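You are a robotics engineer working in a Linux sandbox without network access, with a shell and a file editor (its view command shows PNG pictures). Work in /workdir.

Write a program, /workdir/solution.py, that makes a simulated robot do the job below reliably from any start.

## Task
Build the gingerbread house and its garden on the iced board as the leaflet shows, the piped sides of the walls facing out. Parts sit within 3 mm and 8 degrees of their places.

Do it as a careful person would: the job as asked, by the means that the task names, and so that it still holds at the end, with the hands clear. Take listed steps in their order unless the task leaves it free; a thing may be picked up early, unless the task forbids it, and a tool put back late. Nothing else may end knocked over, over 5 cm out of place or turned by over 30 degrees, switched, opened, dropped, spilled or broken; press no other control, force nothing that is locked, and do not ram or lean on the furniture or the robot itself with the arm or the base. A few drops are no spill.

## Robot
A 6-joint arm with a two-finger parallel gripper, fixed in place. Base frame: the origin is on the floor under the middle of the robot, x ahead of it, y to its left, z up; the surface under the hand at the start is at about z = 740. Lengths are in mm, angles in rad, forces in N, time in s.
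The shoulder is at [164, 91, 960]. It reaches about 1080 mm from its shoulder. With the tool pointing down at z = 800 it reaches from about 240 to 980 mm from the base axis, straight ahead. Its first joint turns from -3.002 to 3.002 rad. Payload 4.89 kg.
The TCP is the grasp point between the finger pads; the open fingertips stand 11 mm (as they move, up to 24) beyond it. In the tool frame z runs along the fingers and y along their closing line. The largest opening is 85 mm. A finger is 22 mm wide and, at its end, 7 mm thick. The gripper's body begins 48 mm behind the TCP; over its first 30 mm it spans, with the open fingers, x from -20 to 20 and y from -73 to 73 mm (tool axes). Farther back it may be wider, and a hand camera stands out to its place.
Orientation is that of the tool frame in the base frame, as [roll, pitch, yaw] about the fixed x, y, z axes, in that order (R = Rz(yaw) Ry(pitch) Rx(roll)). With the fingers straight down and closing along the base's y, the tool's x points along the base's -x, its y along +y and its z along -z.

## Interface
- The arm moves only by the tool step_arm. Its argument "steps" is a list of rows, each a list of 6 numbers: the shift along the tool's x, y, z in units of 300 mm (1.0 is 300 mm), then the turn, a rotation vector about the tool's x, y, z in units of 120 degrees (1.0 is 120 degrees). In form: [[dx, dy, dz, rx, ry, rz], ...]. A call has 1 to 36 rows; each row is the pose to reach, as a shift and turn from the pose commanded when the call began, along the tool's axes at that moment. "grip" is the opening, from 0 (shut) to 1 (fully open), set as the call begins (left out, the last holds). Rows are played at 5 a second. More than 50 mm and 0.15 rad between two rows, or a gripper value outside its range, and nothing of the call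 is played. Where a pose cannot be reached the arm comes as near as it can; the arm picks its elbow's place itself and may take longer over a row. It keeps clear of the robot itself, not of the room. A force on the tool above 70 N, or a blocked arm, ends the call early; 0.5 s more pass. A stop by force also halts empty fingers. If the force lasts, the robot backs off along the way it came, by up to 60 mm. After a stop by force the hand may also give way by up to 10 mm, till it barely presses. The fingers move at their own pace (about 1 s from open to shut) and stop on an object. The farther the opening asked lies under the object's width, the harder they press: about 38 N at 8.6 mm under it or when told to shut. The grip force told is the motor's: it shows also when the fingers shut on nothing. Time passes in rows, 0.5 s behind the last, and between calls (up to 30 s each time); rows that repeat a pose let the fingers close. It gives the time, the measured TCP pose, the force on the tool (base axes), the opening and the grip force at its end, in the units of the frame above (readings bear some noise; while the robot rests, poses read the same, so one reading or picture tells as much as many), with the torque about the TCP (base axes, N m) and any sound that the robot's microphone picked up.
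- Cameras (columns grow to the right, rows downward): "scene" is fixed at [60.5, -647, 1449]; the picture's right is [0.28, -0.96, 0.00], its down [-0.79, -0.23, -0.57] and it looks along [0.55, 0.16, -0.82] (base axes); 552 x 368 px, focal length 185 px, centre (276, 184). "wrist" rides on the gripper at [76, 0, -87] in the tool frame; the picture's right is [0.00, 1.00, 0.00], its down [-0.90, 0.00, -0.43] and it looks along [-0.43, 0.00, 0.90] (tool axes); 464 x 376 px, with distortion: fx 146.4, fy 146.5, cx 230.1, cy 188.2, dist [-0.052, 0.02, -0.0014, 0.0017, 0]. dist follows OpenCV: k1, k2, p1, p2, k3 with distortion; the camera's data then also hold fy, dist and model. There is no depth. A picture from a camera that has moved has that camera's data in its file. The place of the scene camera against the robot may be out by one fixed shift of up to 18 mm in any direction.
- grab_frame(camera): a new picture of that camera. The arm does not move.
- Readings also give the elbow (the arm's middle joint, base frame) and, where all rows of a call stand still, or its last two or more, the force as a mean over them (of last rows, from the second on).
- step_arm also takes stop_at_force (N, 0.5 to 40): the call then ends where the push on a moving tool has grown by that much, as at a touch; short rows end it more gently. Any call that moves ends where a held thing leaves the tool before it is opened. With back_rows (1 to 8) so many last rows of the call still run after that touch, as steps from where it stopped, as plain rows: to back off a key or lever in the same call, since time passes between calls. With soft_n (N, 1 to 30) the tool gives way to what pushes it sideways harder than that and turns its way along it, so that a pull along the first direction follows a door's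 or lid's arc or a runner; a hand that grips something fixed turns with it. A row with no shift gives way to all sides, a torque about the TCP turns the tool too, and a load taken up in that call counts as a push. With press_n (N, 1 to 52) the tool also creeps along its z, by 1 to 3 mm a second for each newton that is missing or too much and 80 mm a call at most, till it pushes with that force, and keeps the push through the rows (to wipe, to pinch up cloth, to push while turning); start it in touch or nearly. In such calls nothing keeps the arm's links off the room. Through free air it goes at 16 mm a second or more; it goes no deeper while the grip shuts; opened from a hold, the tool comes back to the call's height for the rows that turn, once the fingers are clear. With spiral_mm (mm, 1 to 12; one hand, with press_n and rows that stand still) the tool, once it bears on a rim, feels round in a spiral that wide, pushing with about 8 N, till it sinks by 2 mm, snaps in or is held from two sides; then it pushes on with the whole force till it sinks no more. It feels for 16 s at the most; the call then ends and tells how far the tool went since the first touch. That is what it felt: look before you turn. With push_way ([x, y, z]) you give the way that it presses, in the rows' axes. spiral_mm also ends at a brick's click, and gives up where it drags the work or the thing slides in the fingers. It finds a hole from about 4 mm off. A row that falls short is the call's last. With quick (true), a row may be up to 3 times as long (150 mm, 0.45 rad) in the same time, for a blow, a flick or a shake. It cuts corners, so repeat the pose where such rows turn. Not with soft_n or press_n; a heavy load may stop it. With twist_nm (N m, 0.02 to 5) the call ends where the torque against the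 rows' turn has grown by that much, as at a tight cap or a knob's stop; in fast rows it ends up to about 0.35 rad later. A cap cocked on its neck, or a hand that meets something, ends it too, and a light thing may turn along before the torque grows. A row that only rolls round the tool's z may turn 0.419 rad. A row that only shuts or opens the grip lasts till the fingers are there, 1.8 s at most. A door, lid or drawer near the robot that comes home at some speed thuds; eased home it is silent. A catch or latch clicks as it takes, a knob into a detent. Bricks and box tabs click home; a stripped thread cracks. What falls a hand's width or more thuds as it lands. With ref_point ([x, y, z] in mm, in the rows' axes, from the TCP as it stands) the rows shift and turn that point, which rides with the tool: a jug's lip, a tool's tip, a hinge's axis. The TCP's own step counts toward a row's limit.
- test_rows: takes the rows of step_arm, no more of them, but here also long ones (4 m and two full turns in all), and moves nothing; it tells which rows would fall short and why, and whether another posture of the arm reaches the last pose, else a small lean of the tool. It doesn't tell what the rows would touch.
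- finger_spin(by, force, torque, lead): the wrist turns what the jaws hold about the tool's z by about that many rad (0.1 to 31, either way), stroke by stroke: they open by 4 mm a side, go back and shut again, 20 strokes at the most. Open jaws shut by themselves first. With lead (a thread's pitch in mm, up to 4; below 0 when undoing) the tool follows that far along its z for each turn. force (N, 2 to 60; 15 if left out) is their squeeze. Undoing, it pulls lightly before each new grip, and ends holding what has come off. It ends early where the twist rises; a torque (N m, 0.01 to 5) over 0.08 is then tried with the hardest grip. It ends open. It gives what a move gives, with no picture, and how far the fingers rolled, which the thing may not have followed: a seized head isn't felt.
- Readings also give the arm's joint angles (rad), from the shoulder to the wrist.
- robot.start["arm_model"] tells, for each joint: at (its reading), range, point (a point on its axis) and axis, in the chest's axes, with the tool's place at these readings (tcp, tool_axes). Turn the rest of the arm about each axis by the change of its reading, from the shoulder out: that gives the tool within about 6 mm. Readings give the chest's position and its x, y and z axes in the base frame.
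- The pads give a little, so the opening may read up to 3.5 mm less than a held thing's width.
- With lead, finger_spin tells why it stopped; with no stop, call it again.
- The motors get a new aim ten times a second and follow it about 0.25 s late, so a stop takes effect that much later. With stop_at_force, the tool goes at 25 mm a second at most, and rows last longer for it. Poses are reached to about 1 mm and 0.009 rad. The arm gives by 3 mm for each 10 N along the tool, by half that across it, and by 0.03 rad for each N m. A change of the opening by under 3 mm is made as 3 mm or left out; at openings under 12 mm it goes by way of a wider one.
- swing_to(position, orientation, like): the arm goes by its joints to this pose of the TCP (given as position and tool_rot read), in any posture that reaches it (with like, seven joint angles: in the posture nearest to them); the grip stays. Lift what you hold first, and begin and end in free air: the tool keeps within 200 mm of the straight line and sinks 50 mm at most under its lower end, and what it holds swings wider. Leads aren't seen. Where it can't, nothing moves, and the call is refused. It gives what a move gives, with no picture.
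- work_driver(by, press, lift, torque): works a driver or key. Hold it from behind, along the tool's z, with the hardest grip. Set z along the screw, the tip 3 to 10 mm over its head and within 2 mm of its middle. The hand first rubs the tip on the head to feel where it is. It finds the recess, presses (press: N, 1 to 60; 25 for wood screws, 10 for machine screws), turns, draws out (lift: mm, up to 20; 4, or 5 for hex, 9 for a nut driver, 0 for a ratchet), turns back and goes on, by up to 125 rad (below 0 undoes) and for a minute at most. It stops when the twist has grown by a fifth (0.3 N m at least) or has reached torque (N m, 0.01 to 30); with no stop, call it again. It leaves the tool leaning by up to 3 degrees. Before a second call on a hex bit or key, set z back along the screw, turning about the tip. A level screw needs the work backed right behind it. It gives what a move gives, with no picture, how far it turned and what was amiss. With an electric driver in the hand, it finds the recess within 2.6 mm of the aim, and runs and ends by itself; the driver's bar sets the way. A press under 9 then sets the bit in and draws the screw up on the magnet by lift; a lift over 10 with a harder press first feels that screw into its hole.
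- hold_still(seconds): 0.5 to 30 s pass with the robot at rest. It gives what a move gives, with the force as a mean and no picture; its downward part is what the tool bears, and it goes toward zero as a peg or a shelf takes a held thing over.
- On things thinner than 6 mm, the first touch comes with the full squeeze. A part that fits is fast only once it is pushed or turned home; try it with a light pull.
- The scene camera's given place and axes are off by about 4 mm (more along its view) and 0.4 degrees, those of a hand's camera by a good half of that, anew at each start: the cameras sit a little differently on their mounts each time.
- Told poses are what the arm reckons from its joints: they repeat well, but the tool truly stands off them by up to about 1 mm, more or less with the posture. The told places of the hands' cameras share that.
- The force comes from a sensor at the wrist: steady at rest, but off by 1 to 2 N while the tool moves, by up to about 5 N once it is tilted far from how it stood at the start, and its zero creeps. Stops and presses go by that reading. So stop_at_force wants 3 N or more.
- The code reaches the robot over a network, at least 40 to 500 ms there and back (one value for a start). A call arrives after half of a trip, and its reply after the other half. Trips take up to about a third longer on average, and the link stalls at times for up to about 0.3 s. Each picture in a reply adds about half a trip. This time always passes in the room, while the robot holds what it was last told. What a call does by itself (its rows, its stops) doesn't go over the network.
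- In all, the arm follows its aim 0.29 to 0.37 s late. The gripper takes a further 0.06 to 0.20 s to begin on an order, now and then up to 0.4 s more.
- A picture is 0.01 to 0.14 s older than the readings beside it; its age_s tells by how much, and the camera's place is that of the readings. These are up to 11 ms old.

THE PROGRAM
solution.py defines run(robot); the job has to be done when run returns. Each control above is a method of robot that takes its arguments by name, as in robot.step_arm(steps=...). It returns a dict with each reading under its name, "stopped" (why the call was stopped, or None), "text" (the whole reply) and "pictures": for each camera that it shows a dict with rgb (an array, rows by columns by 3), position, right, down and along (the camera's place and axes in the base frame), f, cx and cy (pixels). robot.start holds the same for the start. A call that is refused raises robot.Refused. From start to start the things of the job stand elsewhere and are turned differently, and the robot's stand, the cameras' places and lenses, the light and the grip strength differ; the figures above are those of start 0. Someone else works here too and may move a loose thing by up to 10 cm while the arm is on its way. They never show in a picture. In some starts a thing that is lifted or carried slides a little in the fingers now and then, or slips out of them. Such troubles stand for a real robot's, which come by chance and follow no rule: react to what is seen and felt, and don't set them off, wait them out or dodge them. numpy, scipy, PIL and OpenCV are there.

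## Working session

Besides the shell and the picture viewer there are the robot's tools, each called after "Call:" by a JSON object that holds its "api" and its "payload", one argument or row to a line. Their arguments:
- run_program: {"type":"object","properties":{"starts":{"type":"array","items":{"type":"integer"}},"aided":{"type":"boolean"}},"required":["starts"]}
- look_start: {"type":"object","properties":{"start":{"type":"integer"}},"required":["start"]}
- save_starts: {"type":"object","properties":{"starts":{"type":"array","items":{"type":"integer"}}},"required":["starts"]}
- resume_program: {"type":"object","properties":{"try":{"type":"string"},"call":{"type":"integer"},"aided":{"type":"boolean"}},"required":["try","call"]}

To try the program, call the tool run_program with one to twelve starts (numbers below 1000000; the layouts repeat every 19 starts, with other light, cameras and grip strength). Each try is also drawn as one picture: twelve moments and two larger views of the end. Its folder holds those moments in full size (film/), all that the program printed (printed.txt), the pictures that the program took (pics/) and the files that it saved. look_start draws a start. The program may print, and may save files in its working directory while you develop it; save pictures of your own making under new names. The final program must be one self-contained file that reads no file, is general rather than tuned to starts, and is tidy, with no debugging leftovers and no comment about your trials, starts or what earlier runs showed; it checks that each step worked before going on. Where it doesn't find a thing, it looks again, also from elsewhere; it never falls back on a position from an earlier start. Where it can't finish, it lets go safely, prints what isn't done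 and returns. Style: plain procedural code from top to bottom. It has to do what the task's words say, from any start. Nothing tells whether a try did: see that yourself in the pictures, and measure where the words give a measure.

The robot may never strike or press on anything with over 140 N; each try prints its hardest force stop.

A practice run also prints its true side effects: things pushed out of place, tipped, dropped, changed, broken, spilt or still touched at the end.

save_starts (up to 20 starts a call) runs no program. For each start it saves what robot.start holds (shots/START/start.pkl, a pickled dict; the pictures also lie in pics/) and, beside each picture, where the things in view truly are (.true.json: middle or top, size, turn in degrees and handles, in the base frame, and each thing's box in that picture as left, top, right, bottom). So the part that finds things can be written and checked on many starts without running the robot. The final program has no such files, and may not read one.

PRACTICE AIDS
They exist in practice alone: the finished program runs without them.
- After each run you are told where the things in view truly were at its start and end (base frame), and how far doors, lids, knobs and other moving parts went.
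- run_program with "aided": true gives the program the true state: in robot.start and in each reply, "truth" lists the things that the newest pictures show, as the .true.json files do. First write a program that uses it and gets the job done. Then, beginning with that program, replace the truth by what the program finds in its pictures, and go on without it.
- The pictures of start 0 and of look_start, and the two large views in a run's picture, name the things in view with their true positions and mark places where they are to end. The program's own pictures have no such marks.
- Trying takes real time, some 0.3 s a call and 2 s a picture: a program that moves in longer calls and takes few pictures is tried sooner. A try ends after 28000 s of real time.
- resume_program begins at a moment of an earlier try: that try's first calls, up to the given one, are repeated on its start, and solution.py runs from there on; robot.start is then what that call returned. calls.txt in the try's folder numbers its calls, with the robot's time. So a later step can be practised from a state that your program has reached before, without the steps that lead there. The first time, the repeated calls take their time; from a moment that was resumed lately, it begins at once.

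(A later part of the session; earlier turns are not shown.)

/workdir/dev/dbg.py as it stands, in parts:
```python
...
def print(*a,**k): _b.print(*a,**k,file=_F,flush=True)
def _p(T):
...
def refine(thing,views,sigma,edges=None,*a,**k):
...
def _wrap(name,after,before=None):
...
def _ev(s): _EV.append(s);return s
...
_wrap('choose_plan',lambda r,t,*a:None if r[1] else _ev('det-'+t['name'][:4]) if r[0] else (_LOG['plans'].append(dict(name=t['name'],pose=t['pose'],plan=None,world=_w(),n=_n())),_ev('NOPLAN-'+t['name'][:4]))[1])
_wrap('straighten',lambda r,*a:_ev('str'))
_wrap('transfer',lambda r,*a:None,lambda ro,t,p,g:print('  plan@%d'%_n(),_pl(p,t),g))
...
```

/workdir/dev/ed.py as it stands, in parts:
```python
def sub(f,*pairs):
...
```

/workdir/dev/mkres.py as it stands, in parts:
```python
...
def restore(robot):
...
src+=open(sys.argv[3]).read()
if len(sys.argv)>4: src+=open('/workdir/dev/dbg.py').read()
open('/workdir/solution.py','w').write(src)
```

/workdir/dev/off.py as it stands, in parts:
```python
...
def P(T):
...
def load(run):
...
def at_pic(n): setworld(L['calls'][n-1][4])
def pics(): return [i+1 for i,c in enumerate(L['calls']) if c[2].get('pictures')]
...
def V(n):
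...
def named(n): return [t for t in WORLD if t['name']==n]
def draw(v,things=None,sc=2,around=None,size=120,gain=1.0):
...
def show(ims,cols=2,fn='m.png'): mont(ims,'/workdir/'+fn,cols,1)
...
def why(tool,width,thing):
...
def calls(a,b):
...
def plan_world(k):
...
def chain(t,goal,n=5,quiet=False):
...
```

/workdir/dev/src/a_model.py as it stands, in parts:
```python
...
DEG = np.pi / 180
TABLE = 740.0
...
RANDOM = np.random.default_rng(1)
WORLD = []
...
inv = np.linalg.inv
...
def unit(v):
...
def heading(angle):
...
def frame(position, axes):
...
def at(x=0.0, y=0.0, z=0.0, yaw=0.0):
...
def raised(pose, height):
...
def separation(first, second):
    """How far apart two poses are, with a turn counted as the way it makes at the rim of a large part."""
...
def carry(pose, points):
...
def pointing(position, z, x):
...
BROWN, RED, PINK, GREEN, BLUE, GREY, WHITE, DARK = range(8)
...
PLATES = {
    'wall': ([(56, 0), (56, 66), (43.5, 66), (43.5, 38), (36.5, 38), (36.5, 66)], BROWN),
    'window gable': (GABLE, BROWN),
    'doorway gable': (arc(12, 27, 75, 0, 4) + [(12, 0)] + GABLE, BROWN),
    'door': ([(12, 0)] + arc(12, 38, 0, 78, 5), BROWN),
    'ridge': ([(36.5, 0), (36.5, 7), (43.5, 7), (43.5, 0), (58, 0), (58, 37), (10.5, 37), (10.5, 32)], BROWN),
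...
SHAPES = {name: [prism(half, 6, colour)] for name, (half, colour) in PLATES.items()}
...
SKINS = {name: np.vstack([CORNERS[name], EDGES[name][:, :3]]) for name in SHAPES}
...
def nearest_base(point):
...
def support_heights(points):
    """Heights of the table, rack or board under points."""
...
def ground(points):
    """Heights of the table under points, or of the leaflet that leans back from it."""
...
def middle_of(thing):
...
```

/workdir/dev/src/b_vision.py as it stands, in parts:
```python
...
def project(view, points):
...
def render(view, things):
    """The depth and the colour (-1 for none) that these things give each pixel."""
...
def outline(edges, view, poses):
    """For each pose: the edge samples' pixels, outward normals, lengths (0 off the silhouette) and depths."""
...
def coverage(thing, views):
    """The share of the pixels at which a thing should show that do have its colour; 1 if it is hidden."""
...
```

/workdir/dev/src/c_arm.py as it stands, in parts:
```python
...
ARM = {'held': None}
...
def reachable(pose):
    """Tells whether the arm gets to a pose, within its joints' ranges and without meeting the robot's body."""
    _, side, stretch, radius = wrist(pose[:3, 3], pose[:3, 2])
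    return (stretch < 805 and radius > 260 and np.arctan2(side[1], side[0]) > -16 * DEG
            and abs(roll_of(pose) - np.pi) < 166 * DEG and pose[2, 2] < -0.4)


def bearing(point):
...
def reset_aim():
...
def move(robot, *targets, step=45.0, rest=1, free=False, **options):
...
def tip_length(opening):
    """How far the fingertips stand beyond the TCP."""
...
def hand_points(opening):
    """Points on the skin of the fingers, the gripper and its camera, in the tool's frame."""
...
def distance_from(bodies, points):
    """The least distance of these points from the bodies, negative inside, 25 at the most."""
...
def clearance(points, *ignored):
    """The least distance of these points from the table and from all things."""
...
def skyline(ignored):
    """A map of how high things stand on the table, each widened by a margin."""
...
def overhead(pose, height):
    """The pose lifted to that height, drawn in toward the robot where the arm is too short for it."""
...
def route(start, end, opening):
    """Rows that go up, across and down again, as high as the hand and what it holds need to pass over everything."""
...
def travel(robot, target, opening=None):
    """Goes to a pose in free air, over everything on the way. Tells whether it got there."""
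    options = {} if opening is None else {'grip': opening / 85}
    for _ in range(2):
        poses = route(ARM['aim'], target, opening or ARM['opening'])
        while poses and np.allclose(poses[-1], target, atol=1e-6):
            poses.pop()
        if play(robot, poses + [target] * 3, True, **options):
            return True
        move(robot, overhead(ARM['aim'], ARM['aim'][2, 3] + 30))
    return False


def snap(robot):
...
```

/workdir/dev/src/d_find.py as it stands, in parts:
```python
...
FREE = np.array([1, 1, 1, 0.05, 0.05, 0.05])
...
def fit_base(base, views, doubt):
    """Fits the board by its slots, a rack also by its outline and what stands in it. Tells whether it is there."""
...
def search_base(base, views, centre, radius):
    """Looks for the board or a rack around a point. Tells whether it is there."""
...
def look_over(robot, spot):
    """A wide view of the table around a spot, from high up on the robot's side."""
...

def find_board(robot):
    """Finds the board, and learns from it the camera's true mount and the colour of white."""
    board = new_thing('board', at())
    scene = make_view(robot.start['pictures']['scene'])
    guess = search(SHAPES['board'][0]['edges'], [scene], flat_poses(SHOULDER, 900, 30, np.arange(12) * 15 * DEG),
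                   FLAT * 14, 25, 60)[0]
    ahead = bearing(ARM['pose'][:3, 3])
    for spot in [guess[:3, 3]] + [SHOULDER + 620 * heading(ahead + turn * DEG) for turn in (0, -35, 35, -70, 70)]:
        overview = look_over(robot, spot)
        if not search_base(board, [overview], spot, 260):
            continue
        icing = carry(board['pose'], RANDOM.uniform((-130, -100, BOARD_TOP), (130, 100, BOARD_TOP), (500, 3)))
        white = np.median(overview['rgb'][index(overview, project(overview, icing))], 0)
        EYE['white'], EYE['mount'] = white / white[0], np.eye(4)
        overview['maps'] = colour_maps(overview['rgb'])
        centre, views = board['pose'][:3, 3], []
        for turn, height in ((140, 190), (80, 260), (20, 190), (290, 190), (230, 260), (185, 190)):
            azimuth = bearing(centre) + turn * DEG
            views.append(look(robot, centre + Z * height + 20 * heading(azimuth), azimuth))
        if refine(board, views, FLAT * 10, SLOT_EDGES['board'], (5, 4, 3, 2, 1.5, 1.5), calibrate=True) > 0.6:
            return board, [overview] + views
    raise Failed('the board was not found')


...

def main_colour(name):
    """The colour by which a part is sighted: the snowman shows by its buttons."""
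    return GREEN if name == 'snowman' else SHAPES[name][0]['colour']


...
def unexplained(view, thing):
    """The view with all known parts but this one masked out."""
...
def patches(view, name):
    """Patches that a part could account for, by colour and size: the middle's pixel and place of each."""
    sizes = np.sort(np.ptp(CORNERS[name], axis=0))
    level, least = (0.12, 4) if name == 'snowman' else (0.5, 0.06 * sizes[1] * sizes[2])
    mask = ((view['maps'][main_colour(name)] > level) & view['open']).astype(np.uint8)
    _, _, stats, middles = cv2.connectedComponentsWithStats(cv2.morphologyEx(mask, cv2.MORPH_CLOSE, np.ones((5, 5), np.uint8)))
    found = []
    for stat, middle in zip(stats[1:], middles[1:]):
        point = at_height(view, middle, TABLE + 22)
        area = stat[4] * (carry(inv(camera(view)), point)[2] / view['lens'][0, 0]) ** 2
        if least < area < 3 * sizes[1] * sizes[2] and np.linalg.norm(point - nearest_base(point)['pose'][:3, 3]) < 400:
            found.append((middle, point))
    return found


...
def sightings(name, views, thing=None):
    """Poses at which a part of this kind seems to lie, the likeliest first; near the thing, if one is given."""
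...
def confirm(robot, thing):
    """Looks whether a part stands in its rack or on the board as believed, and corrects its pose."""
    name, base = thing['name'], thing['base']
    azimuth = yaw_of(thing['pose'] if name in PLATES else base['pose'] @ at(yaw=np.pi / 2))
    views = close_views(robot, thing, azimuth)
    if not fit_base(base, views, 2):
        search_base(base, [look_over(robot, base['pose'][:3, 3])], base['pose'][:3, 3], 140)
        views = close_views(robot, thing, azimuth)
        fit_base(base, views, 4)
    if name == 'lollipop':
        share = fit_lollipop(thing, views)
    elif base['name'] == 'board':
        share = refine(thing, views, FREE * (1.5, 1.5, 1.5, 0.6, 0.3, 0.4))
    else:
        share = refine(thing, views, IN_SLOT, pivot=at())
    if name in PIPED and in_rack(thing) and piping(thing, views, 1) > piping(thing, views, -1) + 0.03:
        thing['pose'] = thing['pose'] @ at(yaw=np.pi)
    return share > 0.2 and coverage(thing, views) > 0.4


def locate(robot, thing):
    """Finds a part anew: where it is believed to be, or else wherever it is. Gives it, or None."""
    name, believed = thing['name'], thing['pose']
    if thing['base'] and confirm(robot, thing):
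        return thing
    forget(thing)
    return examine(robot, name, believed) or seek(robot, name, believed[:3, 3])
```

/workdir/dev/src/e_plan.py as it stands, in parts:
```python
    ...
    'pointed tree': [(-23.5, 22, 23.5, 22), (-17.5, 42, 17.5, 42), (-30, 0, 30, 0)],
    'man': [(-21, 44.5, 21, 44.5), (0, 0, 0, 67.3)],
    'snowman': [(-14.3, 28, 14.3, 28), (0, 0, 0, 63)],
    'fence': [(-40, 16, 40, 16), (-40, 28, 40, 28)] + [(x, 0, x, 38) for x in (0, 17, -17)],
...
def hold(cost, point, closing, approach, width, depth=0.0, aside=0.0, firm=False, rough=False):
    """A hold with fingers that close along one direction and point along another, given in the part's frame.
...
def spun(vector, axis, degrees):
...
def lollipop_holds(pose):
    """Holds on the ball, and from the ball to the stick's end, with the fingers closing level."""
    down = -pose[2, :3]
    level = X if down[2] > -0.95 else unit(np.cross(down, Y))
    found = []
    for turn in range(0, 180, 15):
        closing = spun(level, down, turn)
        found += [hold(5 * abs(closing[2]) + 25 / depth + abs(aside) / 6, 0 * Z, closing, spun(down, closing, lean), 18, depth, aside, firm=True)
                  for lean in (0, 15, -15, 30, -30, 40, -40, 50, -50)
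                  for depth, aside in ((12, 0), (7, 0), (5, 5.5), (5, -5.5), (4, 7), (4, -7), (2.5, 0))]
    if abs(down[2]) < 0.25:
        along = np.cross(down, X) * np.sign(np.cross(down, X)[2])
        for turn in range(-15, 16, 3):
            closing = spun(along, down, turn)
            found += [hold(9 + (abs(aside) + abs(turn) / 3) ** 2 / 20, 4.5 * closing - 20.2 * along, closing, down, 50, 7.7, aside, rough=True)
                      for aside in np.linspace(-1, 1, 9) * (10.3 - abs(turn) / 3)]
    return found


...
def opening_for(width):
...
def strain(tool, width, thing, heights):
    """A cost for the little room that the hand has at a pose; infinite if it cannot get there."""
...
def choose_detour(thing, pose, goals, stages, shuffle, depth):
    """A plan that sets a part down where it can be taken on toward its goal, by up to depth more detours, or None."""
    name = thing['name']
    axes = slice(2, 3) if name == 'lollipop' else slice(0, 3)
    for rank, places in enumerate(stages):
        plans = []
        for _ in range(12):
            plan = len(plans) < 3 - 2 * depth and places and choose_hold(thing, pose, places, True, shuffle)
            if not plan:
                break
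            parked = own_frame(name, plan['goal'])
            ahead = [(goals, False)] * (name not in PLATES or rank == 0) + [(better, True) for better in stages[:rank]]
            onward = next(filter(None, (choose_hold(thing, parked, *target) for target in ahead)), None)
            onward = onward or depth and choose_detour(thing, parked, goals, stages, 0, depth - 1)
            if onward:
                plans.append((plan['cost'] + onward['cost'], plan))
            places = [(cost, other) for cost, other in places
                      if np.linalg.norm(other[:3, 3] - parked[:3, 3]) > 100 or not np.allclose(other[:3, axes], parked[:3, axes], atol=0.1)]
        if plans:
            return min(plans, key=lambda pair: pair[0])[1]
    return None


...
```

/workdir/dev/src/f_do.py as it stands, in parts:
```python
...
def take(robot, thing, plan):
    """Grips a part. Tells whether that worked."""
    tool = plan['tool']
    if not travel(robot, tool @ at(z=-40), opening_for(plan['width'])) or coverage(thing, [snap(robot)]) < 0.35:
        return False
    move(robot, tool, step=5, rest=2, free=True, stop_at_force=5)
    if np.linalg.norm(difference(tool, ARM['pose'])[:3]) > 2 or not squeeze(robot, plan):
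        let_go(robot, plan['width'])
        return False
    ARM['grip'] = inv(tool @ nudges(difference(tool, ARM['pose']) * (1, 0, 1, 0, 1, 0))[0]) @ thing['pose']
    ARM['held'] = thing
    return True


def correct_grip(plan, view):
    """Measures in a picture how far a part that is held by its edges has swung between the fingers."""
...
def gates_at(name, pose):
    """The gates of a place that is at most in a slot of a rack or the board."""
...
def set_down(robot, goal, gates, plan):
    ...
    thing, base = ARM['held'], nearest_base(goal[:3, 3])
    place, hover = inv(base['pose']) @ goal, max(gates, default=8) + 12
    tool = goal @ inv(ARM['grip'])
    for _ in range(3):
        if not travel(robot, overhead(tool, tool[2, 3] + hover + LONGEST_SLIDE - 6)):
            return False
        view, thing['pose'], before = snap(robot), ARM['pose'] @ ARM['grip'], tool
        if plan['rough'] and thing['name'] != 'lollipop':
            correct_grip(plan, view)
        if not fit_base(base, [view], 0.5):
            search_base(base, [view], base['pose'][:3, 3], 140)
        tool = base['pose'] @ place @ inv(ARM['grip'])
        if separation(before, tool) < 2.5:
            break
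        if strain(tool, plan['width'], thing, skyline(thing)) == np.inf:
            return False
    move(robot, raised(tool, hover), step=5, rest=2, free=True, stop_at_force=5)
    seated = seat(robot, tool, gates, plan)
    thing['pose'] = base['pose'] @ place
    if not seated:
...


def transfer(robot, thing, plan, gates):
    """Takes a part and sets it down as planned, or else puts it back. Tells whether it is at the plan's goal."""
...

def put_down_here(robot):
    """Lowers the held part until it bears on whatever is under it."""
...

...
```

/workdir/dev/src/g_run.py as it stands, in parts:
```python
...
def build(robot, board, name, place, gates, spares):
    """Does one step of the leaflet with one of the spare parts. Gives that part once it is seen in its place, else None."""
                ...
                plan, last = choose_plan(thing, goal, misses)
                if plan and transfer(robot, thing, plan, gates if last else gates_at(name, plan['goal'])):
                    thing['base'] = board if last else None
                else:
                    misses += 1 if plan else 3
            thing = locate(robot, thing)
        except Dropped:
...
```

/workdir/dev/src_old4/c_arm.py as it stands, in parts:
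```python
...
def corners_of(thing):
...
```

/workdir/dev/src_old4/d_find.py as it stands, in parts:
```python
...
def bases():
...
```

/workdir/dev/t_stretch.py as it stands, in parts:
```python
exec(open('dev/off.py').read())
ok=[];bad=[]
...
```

```bash
cd /workdir && python - <<'E'
exec(open('dev/ed.py').read())
sub('c_arm.py','return (stretch < 805 and radius > 260','return (185 < stretch < 805 and radius > 260',
"""route(ARM['aim'], target, opening or ARM['opening'])""","""route(ARM['aim'], target, ARM['opening'] if opening is None else opening)""",
"""        move(robot, overhead(ARM['aim'], ARM['aim'][2, 3] + 30))
    return False""","""        outward = at(*12 * heading(bearing(ARM['aim'][:3, 3]))) @ ARM['aim']
        move(robot, overhead(outward, outward[2, 3] + 30))
    return False""")
sub('d_find.py',
'''def find_board(robot):''','''def find_again(robot, base):
    """Looks from high up for a rack or the board that is not where it was. Tells whether it was found."""
    return search_base(base, [look_over(robot, base['pose'][:3, 3])], base['pose'][:3, 3], 140)


def find_board(robot):''',
'''        search_base(base, [look_over(robot, base['pose'][:3, 3])], base['pose'][:3, 3], 140)
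        views''','''        find_again(robot, base)
        views''',
'''def main_colour(name):
    """The colour by which a part is sighted: the snowman shows by its buttons."""
    return GREEN if name == 'snowman' else SHAPES[name][0]['colour']
''','''def colour_mask(view, name):
    """Where a view has a part's colour. The snowman shows by its buttons, and as a pale spot off the board."""
    maps = view['maps']
    if name != 'snowman':
        return maps[SHAPES[name][0]['colour']] > 0.5
    pale = cv2.morphologyEx(maps[WHITE], cv2.MORPH_TOPHAT, np.ones((31, 31), np.uint8)) > 0.7
    icing = cv2.dilate((render(view, bases())[1] == WHITE).astype(np.uint8), np.ones((5, 5), np.uint8)) > 0
    return (maps[GREEN] > 0.12) | (pale & (maps[GREY] > 0.5) & ~icing)
''',
'''    level, least = (0.12, 4) if name == 'snowman' else (0.5, 0.06 * sizes[1] * sizes[2])
    mask = ((view['maps'][main_colour(name)] > level) & view['open']).astype(np.uint8)
''','''    least = 4 if name == 'snowman' else 0.04 * sizes[1] * sizes[2]
    mask = (colour_mask(view, name) & view['open']).astype(np.uint8)
''',
'''        if least < area < 3 * sizes[1] * sizes[2] and np.linalg.norm(point - nearest_base(point)['pose'][:3, 3]) < 400:
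''','''        in_range = ground(point) == TABLE if name in PLATES else True
        if least < area < 3 * sizes[1] * sizes[2] and in_range and np.linalg.norm(point - nearest_base(point)['pose'][:3, 3]) < 400:
''')
sub('e_plan.py',
'''    'man': [(-21, 44.5, 21, 44.5), (0, 0, 0, 67.3)],
    'snowman': [(-14.3, 28, 14.3, 28), (0, 0, 0, 63)],''','''    'man': [(-21, 44.5, 21, 44.5), (-14.5, 15, 14.5, 15), (-9.8, 58, 9.8, 58), (0, 0, 0, 67.3)],
    'snowman': [(-14.3, 28, 14.3, 28), (-10, 48, 10, 48), (0, 0, 0, 63)],''',
'''"""Holds on the ball, and from the ball to the stick's end, with the fingers closing level."""''','''"""Holds on the ball, with the fingers closing level."""''',
'''    if abs(down[2]) < 0.25:
        along = np.cross(down, X) * np.sign(np.cross(down, X)[2])
        for turn in range(-15, 16, 3):
            closing = spun(along, down, turn)
            found += [hold(9 + (abs(aside) + abs(turn) / 3) ** 2 / 20, 4.5 * closing - 20.2 * along, closing, down, 50, 7.7, aside, rough=True)
                      for aside in np.linspace(-1, 1, 9) * (10.3 - abs(turn) / 3)]
''','')
s=open('dev/src/e_plan.py').read()
s+='''

def freedom(thing, pose):
    """How far a part would lie from all else, also from what hangs over it; less where it lies across a step."""
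    corners = carry(pose, SKINS[thing['name']])
    levels = support_heights(corners)
    column = np.vstack([np.c_[corners[:, :2], levels + height] for height in range(12, 90, 15)])
    others = [other for other in WORLD if other is not thing and corners_of(other)[:, 2].max() > levels.max() + 1]
    room = min(distance_from(SHAPES[other['name']], carry(inv(other['pose']), column)) for other in others)
    return room - 15 * (np.ptp(levels) > 0) - 50 * (ground(corners).max() > TABLE)


def drag_ways(thing):
    """The level shifts that a part can make without meeting anything, those that free it most first."""
    skin = carry(raised(thing['pose'], 1.5), SKINS[thing['name']])
    least, ways = min(clearance(skin, thing), 1) - 0.4, []
    for angle in range(0, 360, 20):
        for length in range(5, 51, 5):
            way = length * heading(angle * DEG)
            if clearance(skin + way, thing) < least:
                break
            if length % 10 == 0 and length > 10:
                ways.append((freedom(thing, at(*way) @ thing['pose']) - length / 10 + RANDOM.random(), way))
    return [way for _, way in sorted(ways, key=lambda pair: -pair[0])]


def touches(thing, way):
    """Poses at which the shut fingers bear on a part from above, the upright and central ones first."""
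    bodies, middle, tip = SHAPES[thing['name']], middle_of(thing), hand_points(0)[hand_points(0)[:, 2] > 15]
    spots = [-7 * unit(way)] if thing['name'] == 'lollipop' else [0 * Z] + [r * heading(a * 45 * DEG) for r in (12, 24, 36) for a in range(8)]
    slants = [-Z] + [0.4 * heading(a * 45 * DEG) - Z for a in range(8)] * (thing['name'] != 'lollipop')
    for slant in slants:
        for spot in spots:
            for side in (way, -way, np.cross(Z, way), -np.cross(Z, way)):
                tool = pointing(np.r_[(middle + spot)[:2], corners_of(thing)[:, 2].max() + 3], slant, side) @ at(z=-tip_length(0))
                for _ in range(12):
                    gap = distance_from(bodies, carry(inv(thing['pose']) @ tool, tip))
                    tool = raised(tool, -gap)
                soft = [body for body in bodies if body['colour'] == RED]
                if abs(gap) < 0.2 and distance_from(soft, carry(inv(thing['pose']) @ tool, hand_points(0))) > 3:
                    yield tool


def choose_drag(thing):
    """A pose at which the shut fingers bear on a hemmed-in part, and a shift that draws it into the open; or None."""
    heights = skyline(thing)
    for way in drag_ways(thing)[:12]:
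        for tool in touches(thing, way):
            if all(strain(at(*way * share) @ tool, 0, thing, heights) < 3 for share in (0, 0.35, 0.7, 1)):
                return tool, way
    return None
'''
open('dev/src/e_plan.py','w').write(s)
sub('f_do.py',
'''    if not travel(robot, tool @ at(z=-40), opening_for(plan['width'])) or coverage(thing, [snap(robot)]) < 0.35:
        return False
''','''    if not travel(robot, tool @ at(z=-40), opening_for(plan['width'])) or not still_there(thing, snap(robot)):
        return False
''',
'''    place, hover = inv(base['pose']) @ goal, max(gates, default=8) + 12
    tool = goal @ inv(ARM['grip'])
    for _ in range(3):
''','''    place, hover = inv(base['pose']) @ goal, max(gates, default=8) + 12
    tool, searched = goal @ inv(ARM['grip']), False
    for _ in range(4):
''',
'''        if plan['rough'] and thing['name'] != 'lollipop':
            correct_grip(plan, view)
        if not fit_base(base, [view], 0.5):
            search_base(base, [view], base['pose'][:3, 3], 140)
        tool = base['pose'] @ place @ inv(ARM['grip'])
        if separation(before, tool) < 2.5:
            break
        if strain(tool, plan['width'], thing, skyline(thing)) == np.inf:
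            return False
''','''        if plan['rough']:
            correct_grip(plan, view)
        settled = fit_base(base, [view], 0.5) or searched
        if not settled:
            searched = find_again(robot, base)
        tool = base['pose'] @ place @ inv(ARM['grip'])
        if settled and separation(before, tool) < 2.5:
            break
        if strain(tool, plan['width'], thing, skyline(thing)) == np.inf:
            return False
    else:
        return False
''',
'''def put_down_here(robot):''','''def drag(robot, thing):
    """Draws a part that cannot be gripped where it lies into the open, under the fingertips. Tells whether that was tried."""
    plan = choose_drag(thing)
    if not plan or not travel(robot, plan[0] @ at(z=-40), 0):
        return False
    tool, way = plan
    move(robot, tool @ at(z=-5), step=5, free=True, stop_at_force=4)
    move(robot, raised(tool, -4), step=1.5, rest=2, stop_at_force=3)
    down = ARM['aim'][:3, :3].T @ -Z
    move(robot, at(*way) @ ARM['aim'], step=2.5, press_n=4, push_way=down.tolist())
    reset_aim()
    move(robot, raised(ARM['aim'], 5), raised(ARM['aim'], 5) @ at(z=-40), step=10)
    thing['pose'], thing['base'] = at(*way * 0.75) @ thing['pose'], None
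    return True


def put_down_here(robot):''')
sub('d_find.py','''def locate(robot, thing):''','''def still_there(thing, view):
    """Tells whether a view shows a part at its believed pose, by its colour or by its outline."""
    return coverage(thing, [view]) > 0.35 or refine(thing, [view], FREE * 0.01, reaches=(1.5,)) > 0.35


def locate(robot, thing):''')
sub('g_run.py','''                if plan and transfer(robot, thing, plan, gates if last else gates_at(name, plan['goal'])):
                    thing['base'] = board if last else None
                else:
                    misses += 1 if plan else 3
''','''                if not plan:
                    misses += 1 if drag(robot, thing) else 3
                elif transfer(robot, thing, plan, gates if last else gates_at(name, plan['goal'])):
                    thing['base'] = board if last else None
                else:
                    misses += 1
''')
E
cat > dev/t_drag.py <<'E'
exec(open('dev/off.py').read())
for r,n in (('033_start254',481),('033_start253',423)):
    load(r);t=plan_world(n);b=named('board')[0];print(r,t['name'],P(t['pose']))
    goal=b['pose']@(at(62,-45,10) if t['name']=='man' else at(-26,-100,51))
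    t0=time.time();d=choose_drag(t);print('drag %.0fs'%(time.time()-t0),d and (P(d[0]),d[1]))
    chain(t,goal)
    plan_world(n)
load('033_start249');at_pic(391)
for ns in ((389,391),(404,406)):
    vs=[V(n) for n in ns if n in pics()];t0=time.time()
    print([[p.round() for _,p in patches(unexplained(v,None),'snowman')] for v in vs])
    ss=sightings('snowman',vs);print([(P(p),carry(p,(0,0,31.5)).round()) for p in ss],time.time()-t0)
E
python dev/t_drag.py
```

```text
033_start254 man (433.9,-435.5,763.0 yaw 137.9 tilt 90.0)
drag 0s ('(436.2,-459.5,790.2 yaw 40.0 tilt 180.0)', array([38.3 , 32.14,  0.  ]))
  2s False cost 11.9 w 29 tips [ 0.   1.8 22. ] appr [0. 1. 0.] lean 0->0 goal (499.2,-228.5,757.0 yaw 8.2 tilt 90.0)
  1s False cost 13.2 w 42 tips [ 0.  -6.  36.7] appr [ 0.    0.71 -0.71] lean 45->45 goal (555.7,-337.8,744.0 yaw 38.2 tilt 0.0)
  0s True cost 2.2 w 6 tips [ 0.   0.  38.3] appr [ 0.  0. -1.] lean 0->0 goal (426.0,-445.8,750.0 yaw -41.6 tilt 0.0)
033_start253 lollipop (534.7,-31.9,749.0 yaw -46.7 tilt 80.2)
drag 0s None
  8s False None
[[array([ 212., -614.,  762.]), array([ 188., -638.,  762.]), array([ 162., -789.,  762.]), array([ 593., -409.,  762.]), array([ 689., -352.,  762.]), array([ 616., -433.,  762.]), array([ 678., -497.,  762.]), array([ 735., -499.,  762.]), array([ 838., -405.,  762.]), array([ 468., -777.,  762.])], [array([ 207., -625.,  762.]), array([ 315., -673.,  762.]), array([ 601., -425.,  762.]), array([  80., -999.,  762.]), array([ 657., -483.,  762.]), array([ 746., -490.,  762.]), array([ 492., -755.,  762.])]]
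[('(321.6,-669.0,804.5 yaw 44.7 tilt 168.8)', array([ 316., -671.,  774.])), ('(492.1,-715.6,769.6 yaw 128.6 tilt 88.5)', array([ 468., -736.,  770.])), ('(525.7,-432.3,834.9 yaw -136.1 tilt 89.0)', array([ 548., -455.,  836.])), ('(663.7,-449.4,746.8 yaw 63.2 tilt 81.7)', array([ 638., -432.,  751.])), ('(482.4,-714.4,779.9 yaw 148.6 tilt 94.2)', array([ 460., -736.,  778.])), ('(634.1,-482.5,787.4 yaw -151.9 tilt 80.3)', array([ 653., -507.,  793.])), ('(172.3,-758.5,760.0 yaw 31.6 tilt 49.7)', array([ 159., -779.,  780.])), ('(202.4,-601.3,776.9 yaw -20.2 tilt 108.6)', array([ 223., -623.,  767.])), ('(706.8,-516.9,759.8 yaw -36.9 tilt 94.3)', array([ 726., -492.,  757.])), ('(223.1,-626.5,749.4 yaw -37.5 tilt 30.6)', array([ 214., -613.,  777.])), ('(230.4,-644.3,750.9 yaw 46.4 tilt 74.5)', array([ 208., -624.,  759.]))] 12.00655460357666
[[array([ 374., -789.,  762.]), array([ 271., -714.,  762.]), array([ 173., -606.,  762.]), array([ 288., -684.,  762.]), array([ 328., -717.,  762.]), array([ 317., -670.,  762.]), array([ 236., -489.,  762.]), array([ 243., -460.,  762.]), array([ 270., -334.,  762.]), array([ 403., -393.,  762.]), array([ 433., -193.,  762.]), array([ 745., -494.,  762.]), array([ 414., -105.,  762.])], [array([ 371., -789.,  762.]), array([ 303., -747.,  762.]), array([ 267., -709.,  762.]), array([ 288., -686.,  762.]), array([ 151., -558.,  762.]), array([ 142., -550.,  762.]), array([ 329., -722.,  762.]), array([ 142., -539.,  762.]), array([ 155., -532.,  762.]), array([ 317., -671.,  762.]), array([ 208., -486.,  762.]), array([ 302., -422.,  762.]), array([ 310., -408.,  762.]), array([ 219., -301.,  762.]), array([ 321., -396.,  762.]), array([ 415., -295.,  762.]), array([ 358., -153.,  762.])]]
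[('(351.0,-639.2,771.4 yaw 9.6 tilt 104.9)', array([ 329., -661.,  763.])), ('(266.6,-650.8,781.9 yaw 172.9 tilt 111.4)', array([ 284., -674.,  770.])), ('(356.7,-732.3,790.1 yaw 103.1 tilt 115.1)', array([ 333., -716.,  777.])), ('(384.6,-790.2,755.1 yaw 128.3 tilt 93.6)', array([ 360., -810.,  753.])), ('(333.2,-702.6,865.1 yaw 138.1 tilt 151.0)', array([ 326., -716.,  838.])), ('(302.9,-439.9,797.3 yaw 112.0 tilt 19.1)', array([ 308., -449.,  827.])), ('(322.7,-480.6,870.5 yaw -71.8 tilt 151.9)', array([ 316., -467.,  843.])), ('(309.2,-452.3,877.7 yaw 103.0 tilt 154.4)', array([ 315., -464.,  849.])), ('(319.3,-685.7,849.4 yaw 66.9 tilt 132.2)', array([ 300., -672.,  828.])), ('(268.2,-492.9,853.3 yaw 168.1 tilt 137.4)', array([ 270., -514.,  830.])), ('(149.1,-551.3,744.1 yaw -45.5 tilt 90.8)', array([ 172., -530.,  744.]))] 12.990349054336548
```

```bash
cd /workdir && cat > dev/t_drag.py <<'E'
exec(open('dev/off.py').read())
load('033_start253');t=plan_world(423);r=named('blue rack')[0]
print(carry(inv(r['pose']),t['pose'][:3,3]),carry(inv(r['pose'])@t['pose'],(0,0,-41)))
ws=drag_ways(t);print([w[:2].round() for w in ws[:8]])
for w in ws[:2]:
    for tool in touches(t,w): print(P(tool),why(tool,0,t),why(at(*w)@tool,0,t)['near'])
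E
python dev/t_drag.py
```

```text
[  57.41 -160.89    8.95] [  17.71 -153.39    1.97]
[array([-15.,  26.]), array([-30.,   0.]), array([-23.,  19.]), array([-28.,  10.]), array([-7., 39.]), array([-40.,   0.]), array([-38.,  14.]), array([-20.,  35.])]
```

```bash
cd /workdir && sed -i 's/if abs(gap) < 0.2 and/if abs(gap) < 0.5 and/' dev/src/e_plan.py && python dev/t_drag.py | head -6 && cat > dev/x_drag.py <<'E'
def run(robot):
    board=restore(robot)
    t=min(named('lollipop'),key=lambda t:t['pose'][2,3])
    r=build(robot,board,'lollipop',at(-26,-100,51),[10],[t]);print('result',r is not None)
E
python - <<'E'
s=open('/workdir/dev/dbg.py').read()
s=s.replace("_wrap('straighten'","_wrap('drag',lambda r,ro,t:_ev('drag-'+t['name'][:4]+('' if r else '-NONE')))\n_wrap('choose_drag',lambda r,t:r and '%s %s'%(_p(r[0]),r[1]))\n_wrap('straighten'")
open('/workdir/dev/dbg.py','w').write(s)
E
python dev/mkres.py 033_start253 419 dev/x_drag.py dbg
```

```text
[  57.41 -160.89    8.95] [  17.71 -153.39    1.97]
[array([-15.,  26.]), array([-30.,   0.]), array([-23.,  19.]), array([-28.,  10.]), array([-7., 39.]), array([-40.,   0.]), array([-38.,  14.]), array([-20.,  35.])]
(538.2,-37.9,782.3 yaw 120.0 tilt 180.0) {'reach': [np.True_, np.True_, np.True_], 'stretch': array([366., 480.]), 'roll': 141, 'wrist': 217, 'ground': np.float64(17.9), 'near': [(np.float64(3.8), 'blue rack'), (25.0, 'board')]} [(np.float64(17.6), 'blue rack'), (25.0, 'board')]
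(538.2,-37.9,782.3 yaw -60.0 tilt 180.0) {'reach': [np.True_, np.True_, np.True_], 'stretch': array([366., 480.]), 'roll': 321, 'wrist': 217, 'ground': np.float64(17.9), 'near': [(np.float64(3.8), 'blue rack'), (25.0, 'board')]} [(np.float64(17.6), 'blue rack'), (25.0, 'board')]
(538.2,-37.9,782.4 yaw -150.0 tilt 180.0) {'reach': [np.True_, np.True_, np.True_], 'stretch': array([366., 480.]), 'roll': 231, 'wrist': 217, 'ground': np.float64(18.0), 'near': [(np.float64(4.0), 'blue rack'), (25.0, 'board')]} [(np.float64(17.4), 'blue rack'), (25.0, 'board')]
(538.2,-37.9,782.4 yaw 30.0 tilt 180.0) {'reach': [np.True_, np.True_, np.True_], 'stretch': array([366., 480.]), 'roll': 51, 'wrist': 217, 'ground': np.float64(18.0), 'near': [(np.float64(4.0), 'blue rack'), (25.0, 'board')]} [(np.float64(17.4), 'blue rack'), (25.0, 'board')]
```

Call:
{"api": "resume_program", "payload": {
  "try": "033_start253",
  "call": 419
}}

```text
start 253: the program ran to its end; ended at 875 s after 49 calls; force stops 0; side effects: none; picture: runs/034_start253/film.png
truly, at the start (base frame, mm): iced board middle [469.0, -363.0, 750.0], turned -135.0 degrees; biscuit door middle [639.0, -161.0, 769.0], turned -126.0 degrees; ridge biscuit middle [120.0, -563.0, 762.0], turned -133.0 degrees; biscuit chimney middle [855.0, -179.0, 751.0], turned 152.0 degrees; iced snowman middle [262.0, -482.0, 775.0], turned -133.0 degrees; biscuit wall middle [775.0, -68.0, 777.0], turned -126.0 degrees; doorway gable middle [820.0, -107.0, 789.0], turned -126.0 degrees; roof biscuit middle [641.0, 45.0, 764.0], turned 1.0 degrees; forked tree half middle [741.0, -216.0, 779.0], turned -126.0 degrees; pointed tree half middle [693.0, -181.0, 784.0], turned -126.0 degrees; gingerbread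 man middle [677.0, -108.0, 778.0], turned -126.0 degrees; biscuit fence middle [736.0, -27.0, 763.0], turned -126.0 degrees; pink lollipop middle [546.0, -21.0, 746.0], turned -46.0 degrees; biscuit wall middle [198.0, -634.0, 777.0], turned -133.0 degrees; window gable middle [245.0, -671.0, 789.0], turned -133.0 degrees; roof biscuit middle [78.0, -524.0, 764.0], turned -133.0 degrees
truly, at the end (base frame, mm): iced board middle [469.0, -363.0, 750.0], turned -135.0 degrees; ridge biscuit middle [504.0, -398.0, 851.0], turned -45.0 degrees; biscuit chimney middle [505.0, -399.0, 872.0], turned -135.0 degrees; iced snowman middle [368.0, -420.0, 781.0], turned -135.0 degrees; roof biscuit middle [530.0, -372.0, 836.0], turned -45.0 degrees; forked tree half middle [589.0, -327.0, 785.0], turned -135.0 degrees; pointed tree half middle [589.0, -328.0, 800.0], turned 135.0 degrees; gingerbread man middle [490.0, -278.0, 784.0], turned -135.0 degrees; biscuit fence middle [736.0, -27.0, 763.0], turned -126.0 degrees; pink lollipop middle [535.0, -1.0, 746.0], turned 102.0 degrees; roof biscuit middle [478.0, -425.0, 836.0], turned -45.0 degrees; forked tree half middle [433.0, -483.0, 785.0], turned -135.0 degrees; pointed tree half middle [433.0, -484.0, 800.0], turned -45.0 degrees; gingerbread man middle [394.0, -374.0, 784.0], turned -135.0 degrees; biscuit fence middle [151.0, -604.0, 763.0], turned -133.0 degrees; pink lollipop middle [380.0, -312.0, 775.0], turned 62.0 degrees
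NOPLAN-loll drag-loll miss-loll miss-loll miss-loll miss-loll FAIL-loll | result False
calls 49 real 138 cpu 23
```

```bash
cd /workdir && grep -v "     fit" runs/034*/log.txt | cut -c1-200 | head -30; python - <<'E'
exec(open('/workdir/dev/off.py').read())
load('034_start253');calls(4,22)
E
```

```text
===== lollipop 0
  sightings@4: lollipop ['(534.8,-32.0,750.3 yaw -108.9 tilt 73.0)'] 
  coverage@4: lollipop 0.77 
  coverage@4: lollipop 0.77 
  examine@4: lollipop (534.7,-31.9,749.0 yaw -46.7 tilt 80.2) None 
  choose_plan@4: NOPLAN-loll cpu 7
  choose_drag@4: (541.3,-34.2,782.2 yaw 160.0 tilt 180.0) [-28.19  10.26   0.  ] 
  drag@9: drag-loll 
  sightings@13: lollipop ['(528.0,-16.0,749.6 yaw 60.8 tilt 144.5)'] 
  coverage@13: lollipop 0.02 
  coverage@13: lollipop 0.74 
  examine@13: lollipop (528.2,-16.0,748.9 yaw -26.1 tilt 80.2) None 
  plan@13 cost 12.9 w 18 tool (524.6,-23.4,767.4 yaw 63.9 tilt 140.0) -> (421.1,-258.4,802.3 yaw 75.2 tilt 139.8) goal (416.8,-274.6,791.0 yaw -14.8 tilt 0.0) [10]
  coverage@15: lollipop 0.72 
  take@18: miss-loll 
  sightings@22: lollipop ['(528.3,-16.0,750.6 yaw 33.0 tilt 170.3)'] 
  coverage@22: lollipop 0.74 
  coverage@22: lollipop 0.74 
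  examine@22: lollipop (528.1,-15.9,748.9 yaw -26.0 tilt 80.2) None 
  plan@22 cost 13.1 w 18 tool (524.5,-23.4,767.3 yaw 64.0 tilt 140.0) -> (421.1,-258.4,802.3 yaw 75.2 tilt 139.8) goal (416.8,-274.6,791.0 yaw -14.8 tilt 0.0) [10]
  coverage@24: lollipop 0.74 
  take@27: miss-loll 
  sightings@31: lollipop ['(528.1,-15.8,750.6 yaw -175.6 tilt 59.4)'] 
  coverage@31: lollipop 0.75 
  coverage@31: lollipop 0.75 
  examine@31: lollipop (528.1,-15.8,748.9 yaw -26.0 tilt 80.2) None 
  plan@31 cost 13.0 w 18 tool (525.9,-20.2,768.5 yaw 64.0 tilt 150.0) -> (421.5,-256.8,799.2 yaw 75.2 tilt 129.8) goal (416.8,-274.6,791.0 yaw -14.8 tilt 0.0) [10]
  coverage@33: lollipop 0.75 
  take@36: miss-loll 
  sightings@40: lollipop ['(528.1,-16.0,750.7 yaw -138.8 tilt 71.3)'] 
4 pic
5 step_arm 5 {'grip': 0.0} t 788.5 [541.5, -34.6, 821.9] F [1.1, -0.4, 0.7] o 0.0 28.8 
6 step_arm 8 {'stop_at_force': 4} t 790.8 [541.8, -34.7, 787.1] F [0.3, -0.3, 0.7] o 0.0 28.8 
7 step_arm 8 {'stop_at_force': 3} t 792.7 [541.7, -34.4, 781.3] F [-0.3, -0.2, 0.5] o 0.0 28.6 stopped in row 6: the force on the tool changed by
8 step_arm 13 {'press_n': 4, 'push_way': [5.764213632986542e-05, 3.695361452254266e-05, 0.9999999976559074]} t 796.0 [513.9, -23.7, 780.8] F [1.2, 0.2, 3.0] o 0.0 26.0 
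9 step_arm 6 {} t 797.8 [513.1, -23.5, 824.4] F [-0.1, 0.0, -0.3] o 0.0 29.0 
10 step_arm 5 {} t 799.5 [607.0, -23.9, 826.7] F [-0.1, -0.7, 0.0] o 0.0 29.4 
11 pic
12 step_arm 5 {} t 801.4 [542.4, -113.2, 827.2] F [0.3, 0.0, 0.1] o 0.0 29.0 
13 pic
14 step_arm 16 {'grip': 27.0} t 807.5 [512.9, -46.7, 797.3] F [-0.4, 0.7, 0.9] o 26.8 0.1 
15 pic
16 step_arm 10 {'stop_at_force': 5} t 810.1 [523.0, -26.4, 772.0] F [-1.2, 1.0, 1.9] o 26.8 0.0 stopped in row 9: the force on the tool changed by
17 step_arm 3 {'grip': 27.0} t 811.4 [522.9, -26.6, 772.0] F [-0.9, 1.0, 1.1] o 26.8 0.0 
18 step_arm 3 {} t 812.7 [511.4, -49.7, 802.4] F [0.1, 0.8, 0.4] o 26.8 0.0 
19 step_arm 16 {} t 816.6 [557.7, -105.0, 828.0] F [-0.2, -0.1, 0.0] o 26.8 0.1 
20 pic
21 step_arm 5 {} t 818.5 [622.3, -15.8, 827.8] F [-0.2, -0.7, 0.2] o 26.8 0.1 
22 pic
```

```bash
cd /workdir && python - <<'E'
exec(open('/workdir/dev/off.py').read())
load('034_start253');r=named('blue rack')[0];print(P(r['pose']))
for n in (16,25,34,43):
    calls(n,n);q=L['calls'][n-1][2];T=frame(q['position'],Rotation.from_euler('xyz',q['tool_rot']).as_matrix())
    hp=hand_points(27);p=carry(inv(r['pose'])@T,hp);d=SHAPES['blue rack'][0]['distance'](p);k=d.argmin();print('   ',d[k].round(1),hp[k],p[k],'ground',(carry(T,hp)[:,2].min()-740).round(1),q['torque'],L['calls'][n-3][2]['torque'])
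at_pic(15);t=min(named('lollipop'),key=lambda t:t['pose'][2,3])
show([draw(V(n),[t,named('blue rack')[0]],4,middle_of(t),130) for n in (11,13,15)],3)
E
```

```text
(698.6,-80.0,740.0 yaw -126.0 tilt 0.0)
16 step_arm 10 {'stop_at_force': 5} t 810.1 [523.0, -26.4, 772.0] F [-1.2, 1.0, 1.9] o 26.8 0.0 stopped in row 9: the force on the tool changed by
    2.3 [-11.    21.7   13.97] [  55.47 -152.32   14.2 ] ground 6.6 [-0.16, -0.1, -0.02] [-0.13, -0.02, 0.02]
25 step_arm 10 {'stop_at_force': 5} t 827.7 [522.8, -23.8, 770.1] F [-1.9, 2.2, 1.7] o 26.8 0.1 stopped in row 10: the force on the tool changed b
    3.4 [-11.    22.18   9.97] [  55.91 -153.07   15.38] ground 4.7 [-0.15, -0.03, 0.02] [-0.13, 0.02, 0.05]
34 step_arm 11 {'stop_at_force': 5} t 844.7 [524.9, -22.4, 772.5] F [-0.8, 0.9, 1.6] o 26.8 0.1 stopped in row 10: the force on the tool changed b
    2.7 [-11.    21.7   13.97] [  54.21 -152.55   14.92] ground 6.2 [-0.12, -0.11, 0.0] [-0.14, 0.07, 0.06]
43 step_arm 11 {'stop_at_force': 5} t 862.1 [522.8, -26.5, 771.8] F [-0.6, 1.2, 2.0] o 26.8 0.1 stopped in row 10: the force on the tool changed b
    2.4 [ 11.   -21.7   13.97] [  55.8  -152.36   14.05] ground 6.3 [-0.13, -0.06, 0.0] [-0.13, -0.03, -0.01]
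```

View /workdir/m.png

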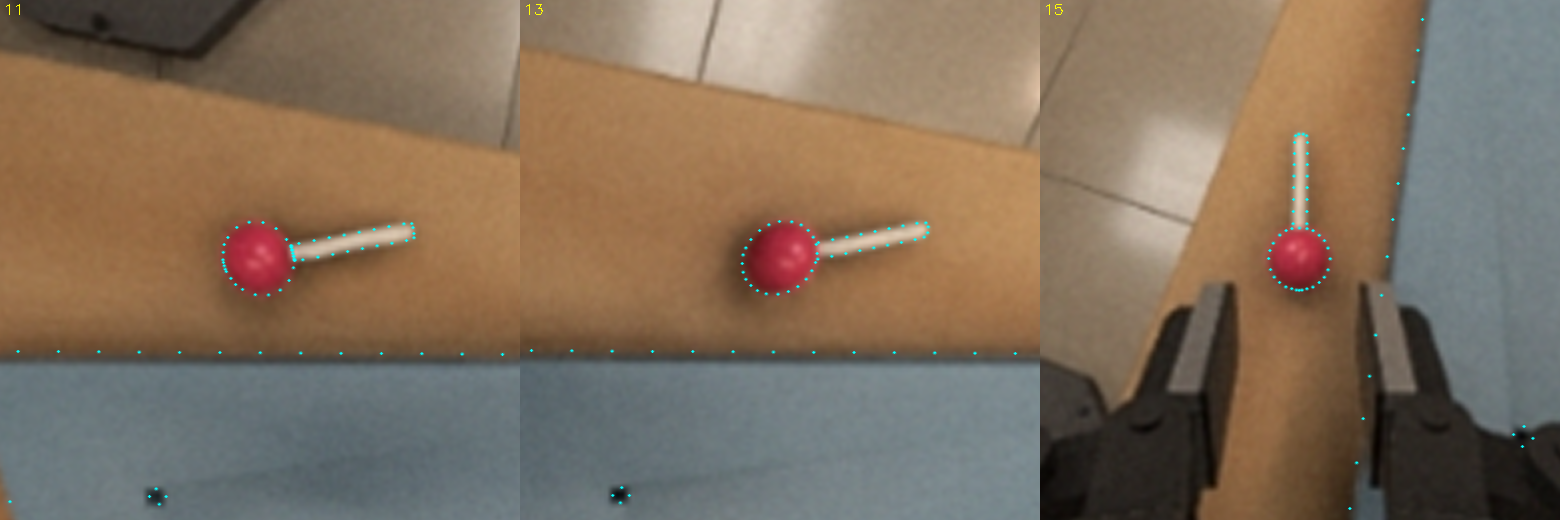

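```bash
cd /workdir && python - <<'E'
exec(open('/workdir/dev/off.py').read())
load('034_start253');r=named('blue rack')[0]
for n in (16,25,34,43):
    q=L['calls'][n-1][2];T=frame(q['position'],Rotation.from_euler('xyz',q['tool_rot']).as_matrix())
    e=carry(inv(T)@r['pose'],[(x,-150,14) for x in np.arange(0,130,.1)])
    print(n,[(x,(abs(p[1])-13.4).round(1),(tip_length(26.8)-p[2]).round(1)) for x in (-11,-7,0,7,11) for p in [e[abs(e[:,0]-x).argmin()]]])
v=V(15);q=L['calls'][13][2];T=frame(q['position'],Rotation.from_euler('xyz',q['tool_rot']).as_matrix())
sc=6;im=cv2.resize(np.clip(v['rgb']*1.6,0,255).astype(np.uint8),None,fx=sc,fy=sc,interpolation=cv2.INTER_CUBIC)
def dot(p,c):
    u=(project(v,carry(T,p))+.5)*sc-.5;cv2.circle(im,tuple(np.round(u).astype(int)),2,c,-1)
tp=tip_length(26.8)
for b in range(0,60,5):
    for o in (0,7): dot((11,13.4+o,tp-b),(255,255,0))
    for o in (10,15,20,25): dot((6.5,13.4+o,tp-b),(0,255,255) if b%20==0 else (255,0,255))
show([im[200*sc:300*sc,190*sc:330*sc]],1)
E
```

```text
16 [(-11, np.float64(10.7), np.float64(9.8)), (-7, np.float64(11.6), np.float64(6.4)), (0, np.float64(13.2), np.float64(0.5)), (7, np.float64(14.8), np.float64(-5.4)), (11, np.float64(15.8), np.float64(-8.8))]
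25 [(-11, np.float64(12.1), np.float64(12.2)), (-7, np.float64(13.0), np.float64(8.9)), (0, np.float64(14.7), np.float64(3.0)), (7, np.float64(16.3), np.float64(-2.9)), (11, np.float64(17.2), np.float64(-6.3))]
34 [(-11, np.float64(11.0), np.float64(8.9)), (-7, np.float64(11.8), np.float64(6.6)), (0, np.float64(13.2), np.float64(2.6)), (7, np.float64(14.7), np.float64(-1.4)), (11, np.float64(15.5), np.float64(-3.7))]
43 [(-11, np.float64(15.7), np.float64(-8.3)), (-7, np.float64(14.8), np.float64(-5.0)), (0, np.float64(13.2), np.float64(0.8)), (7, np.float64(11.6), np.float64(6.6)), (11, np.float64(10.7), np.float64(9.9))]
```

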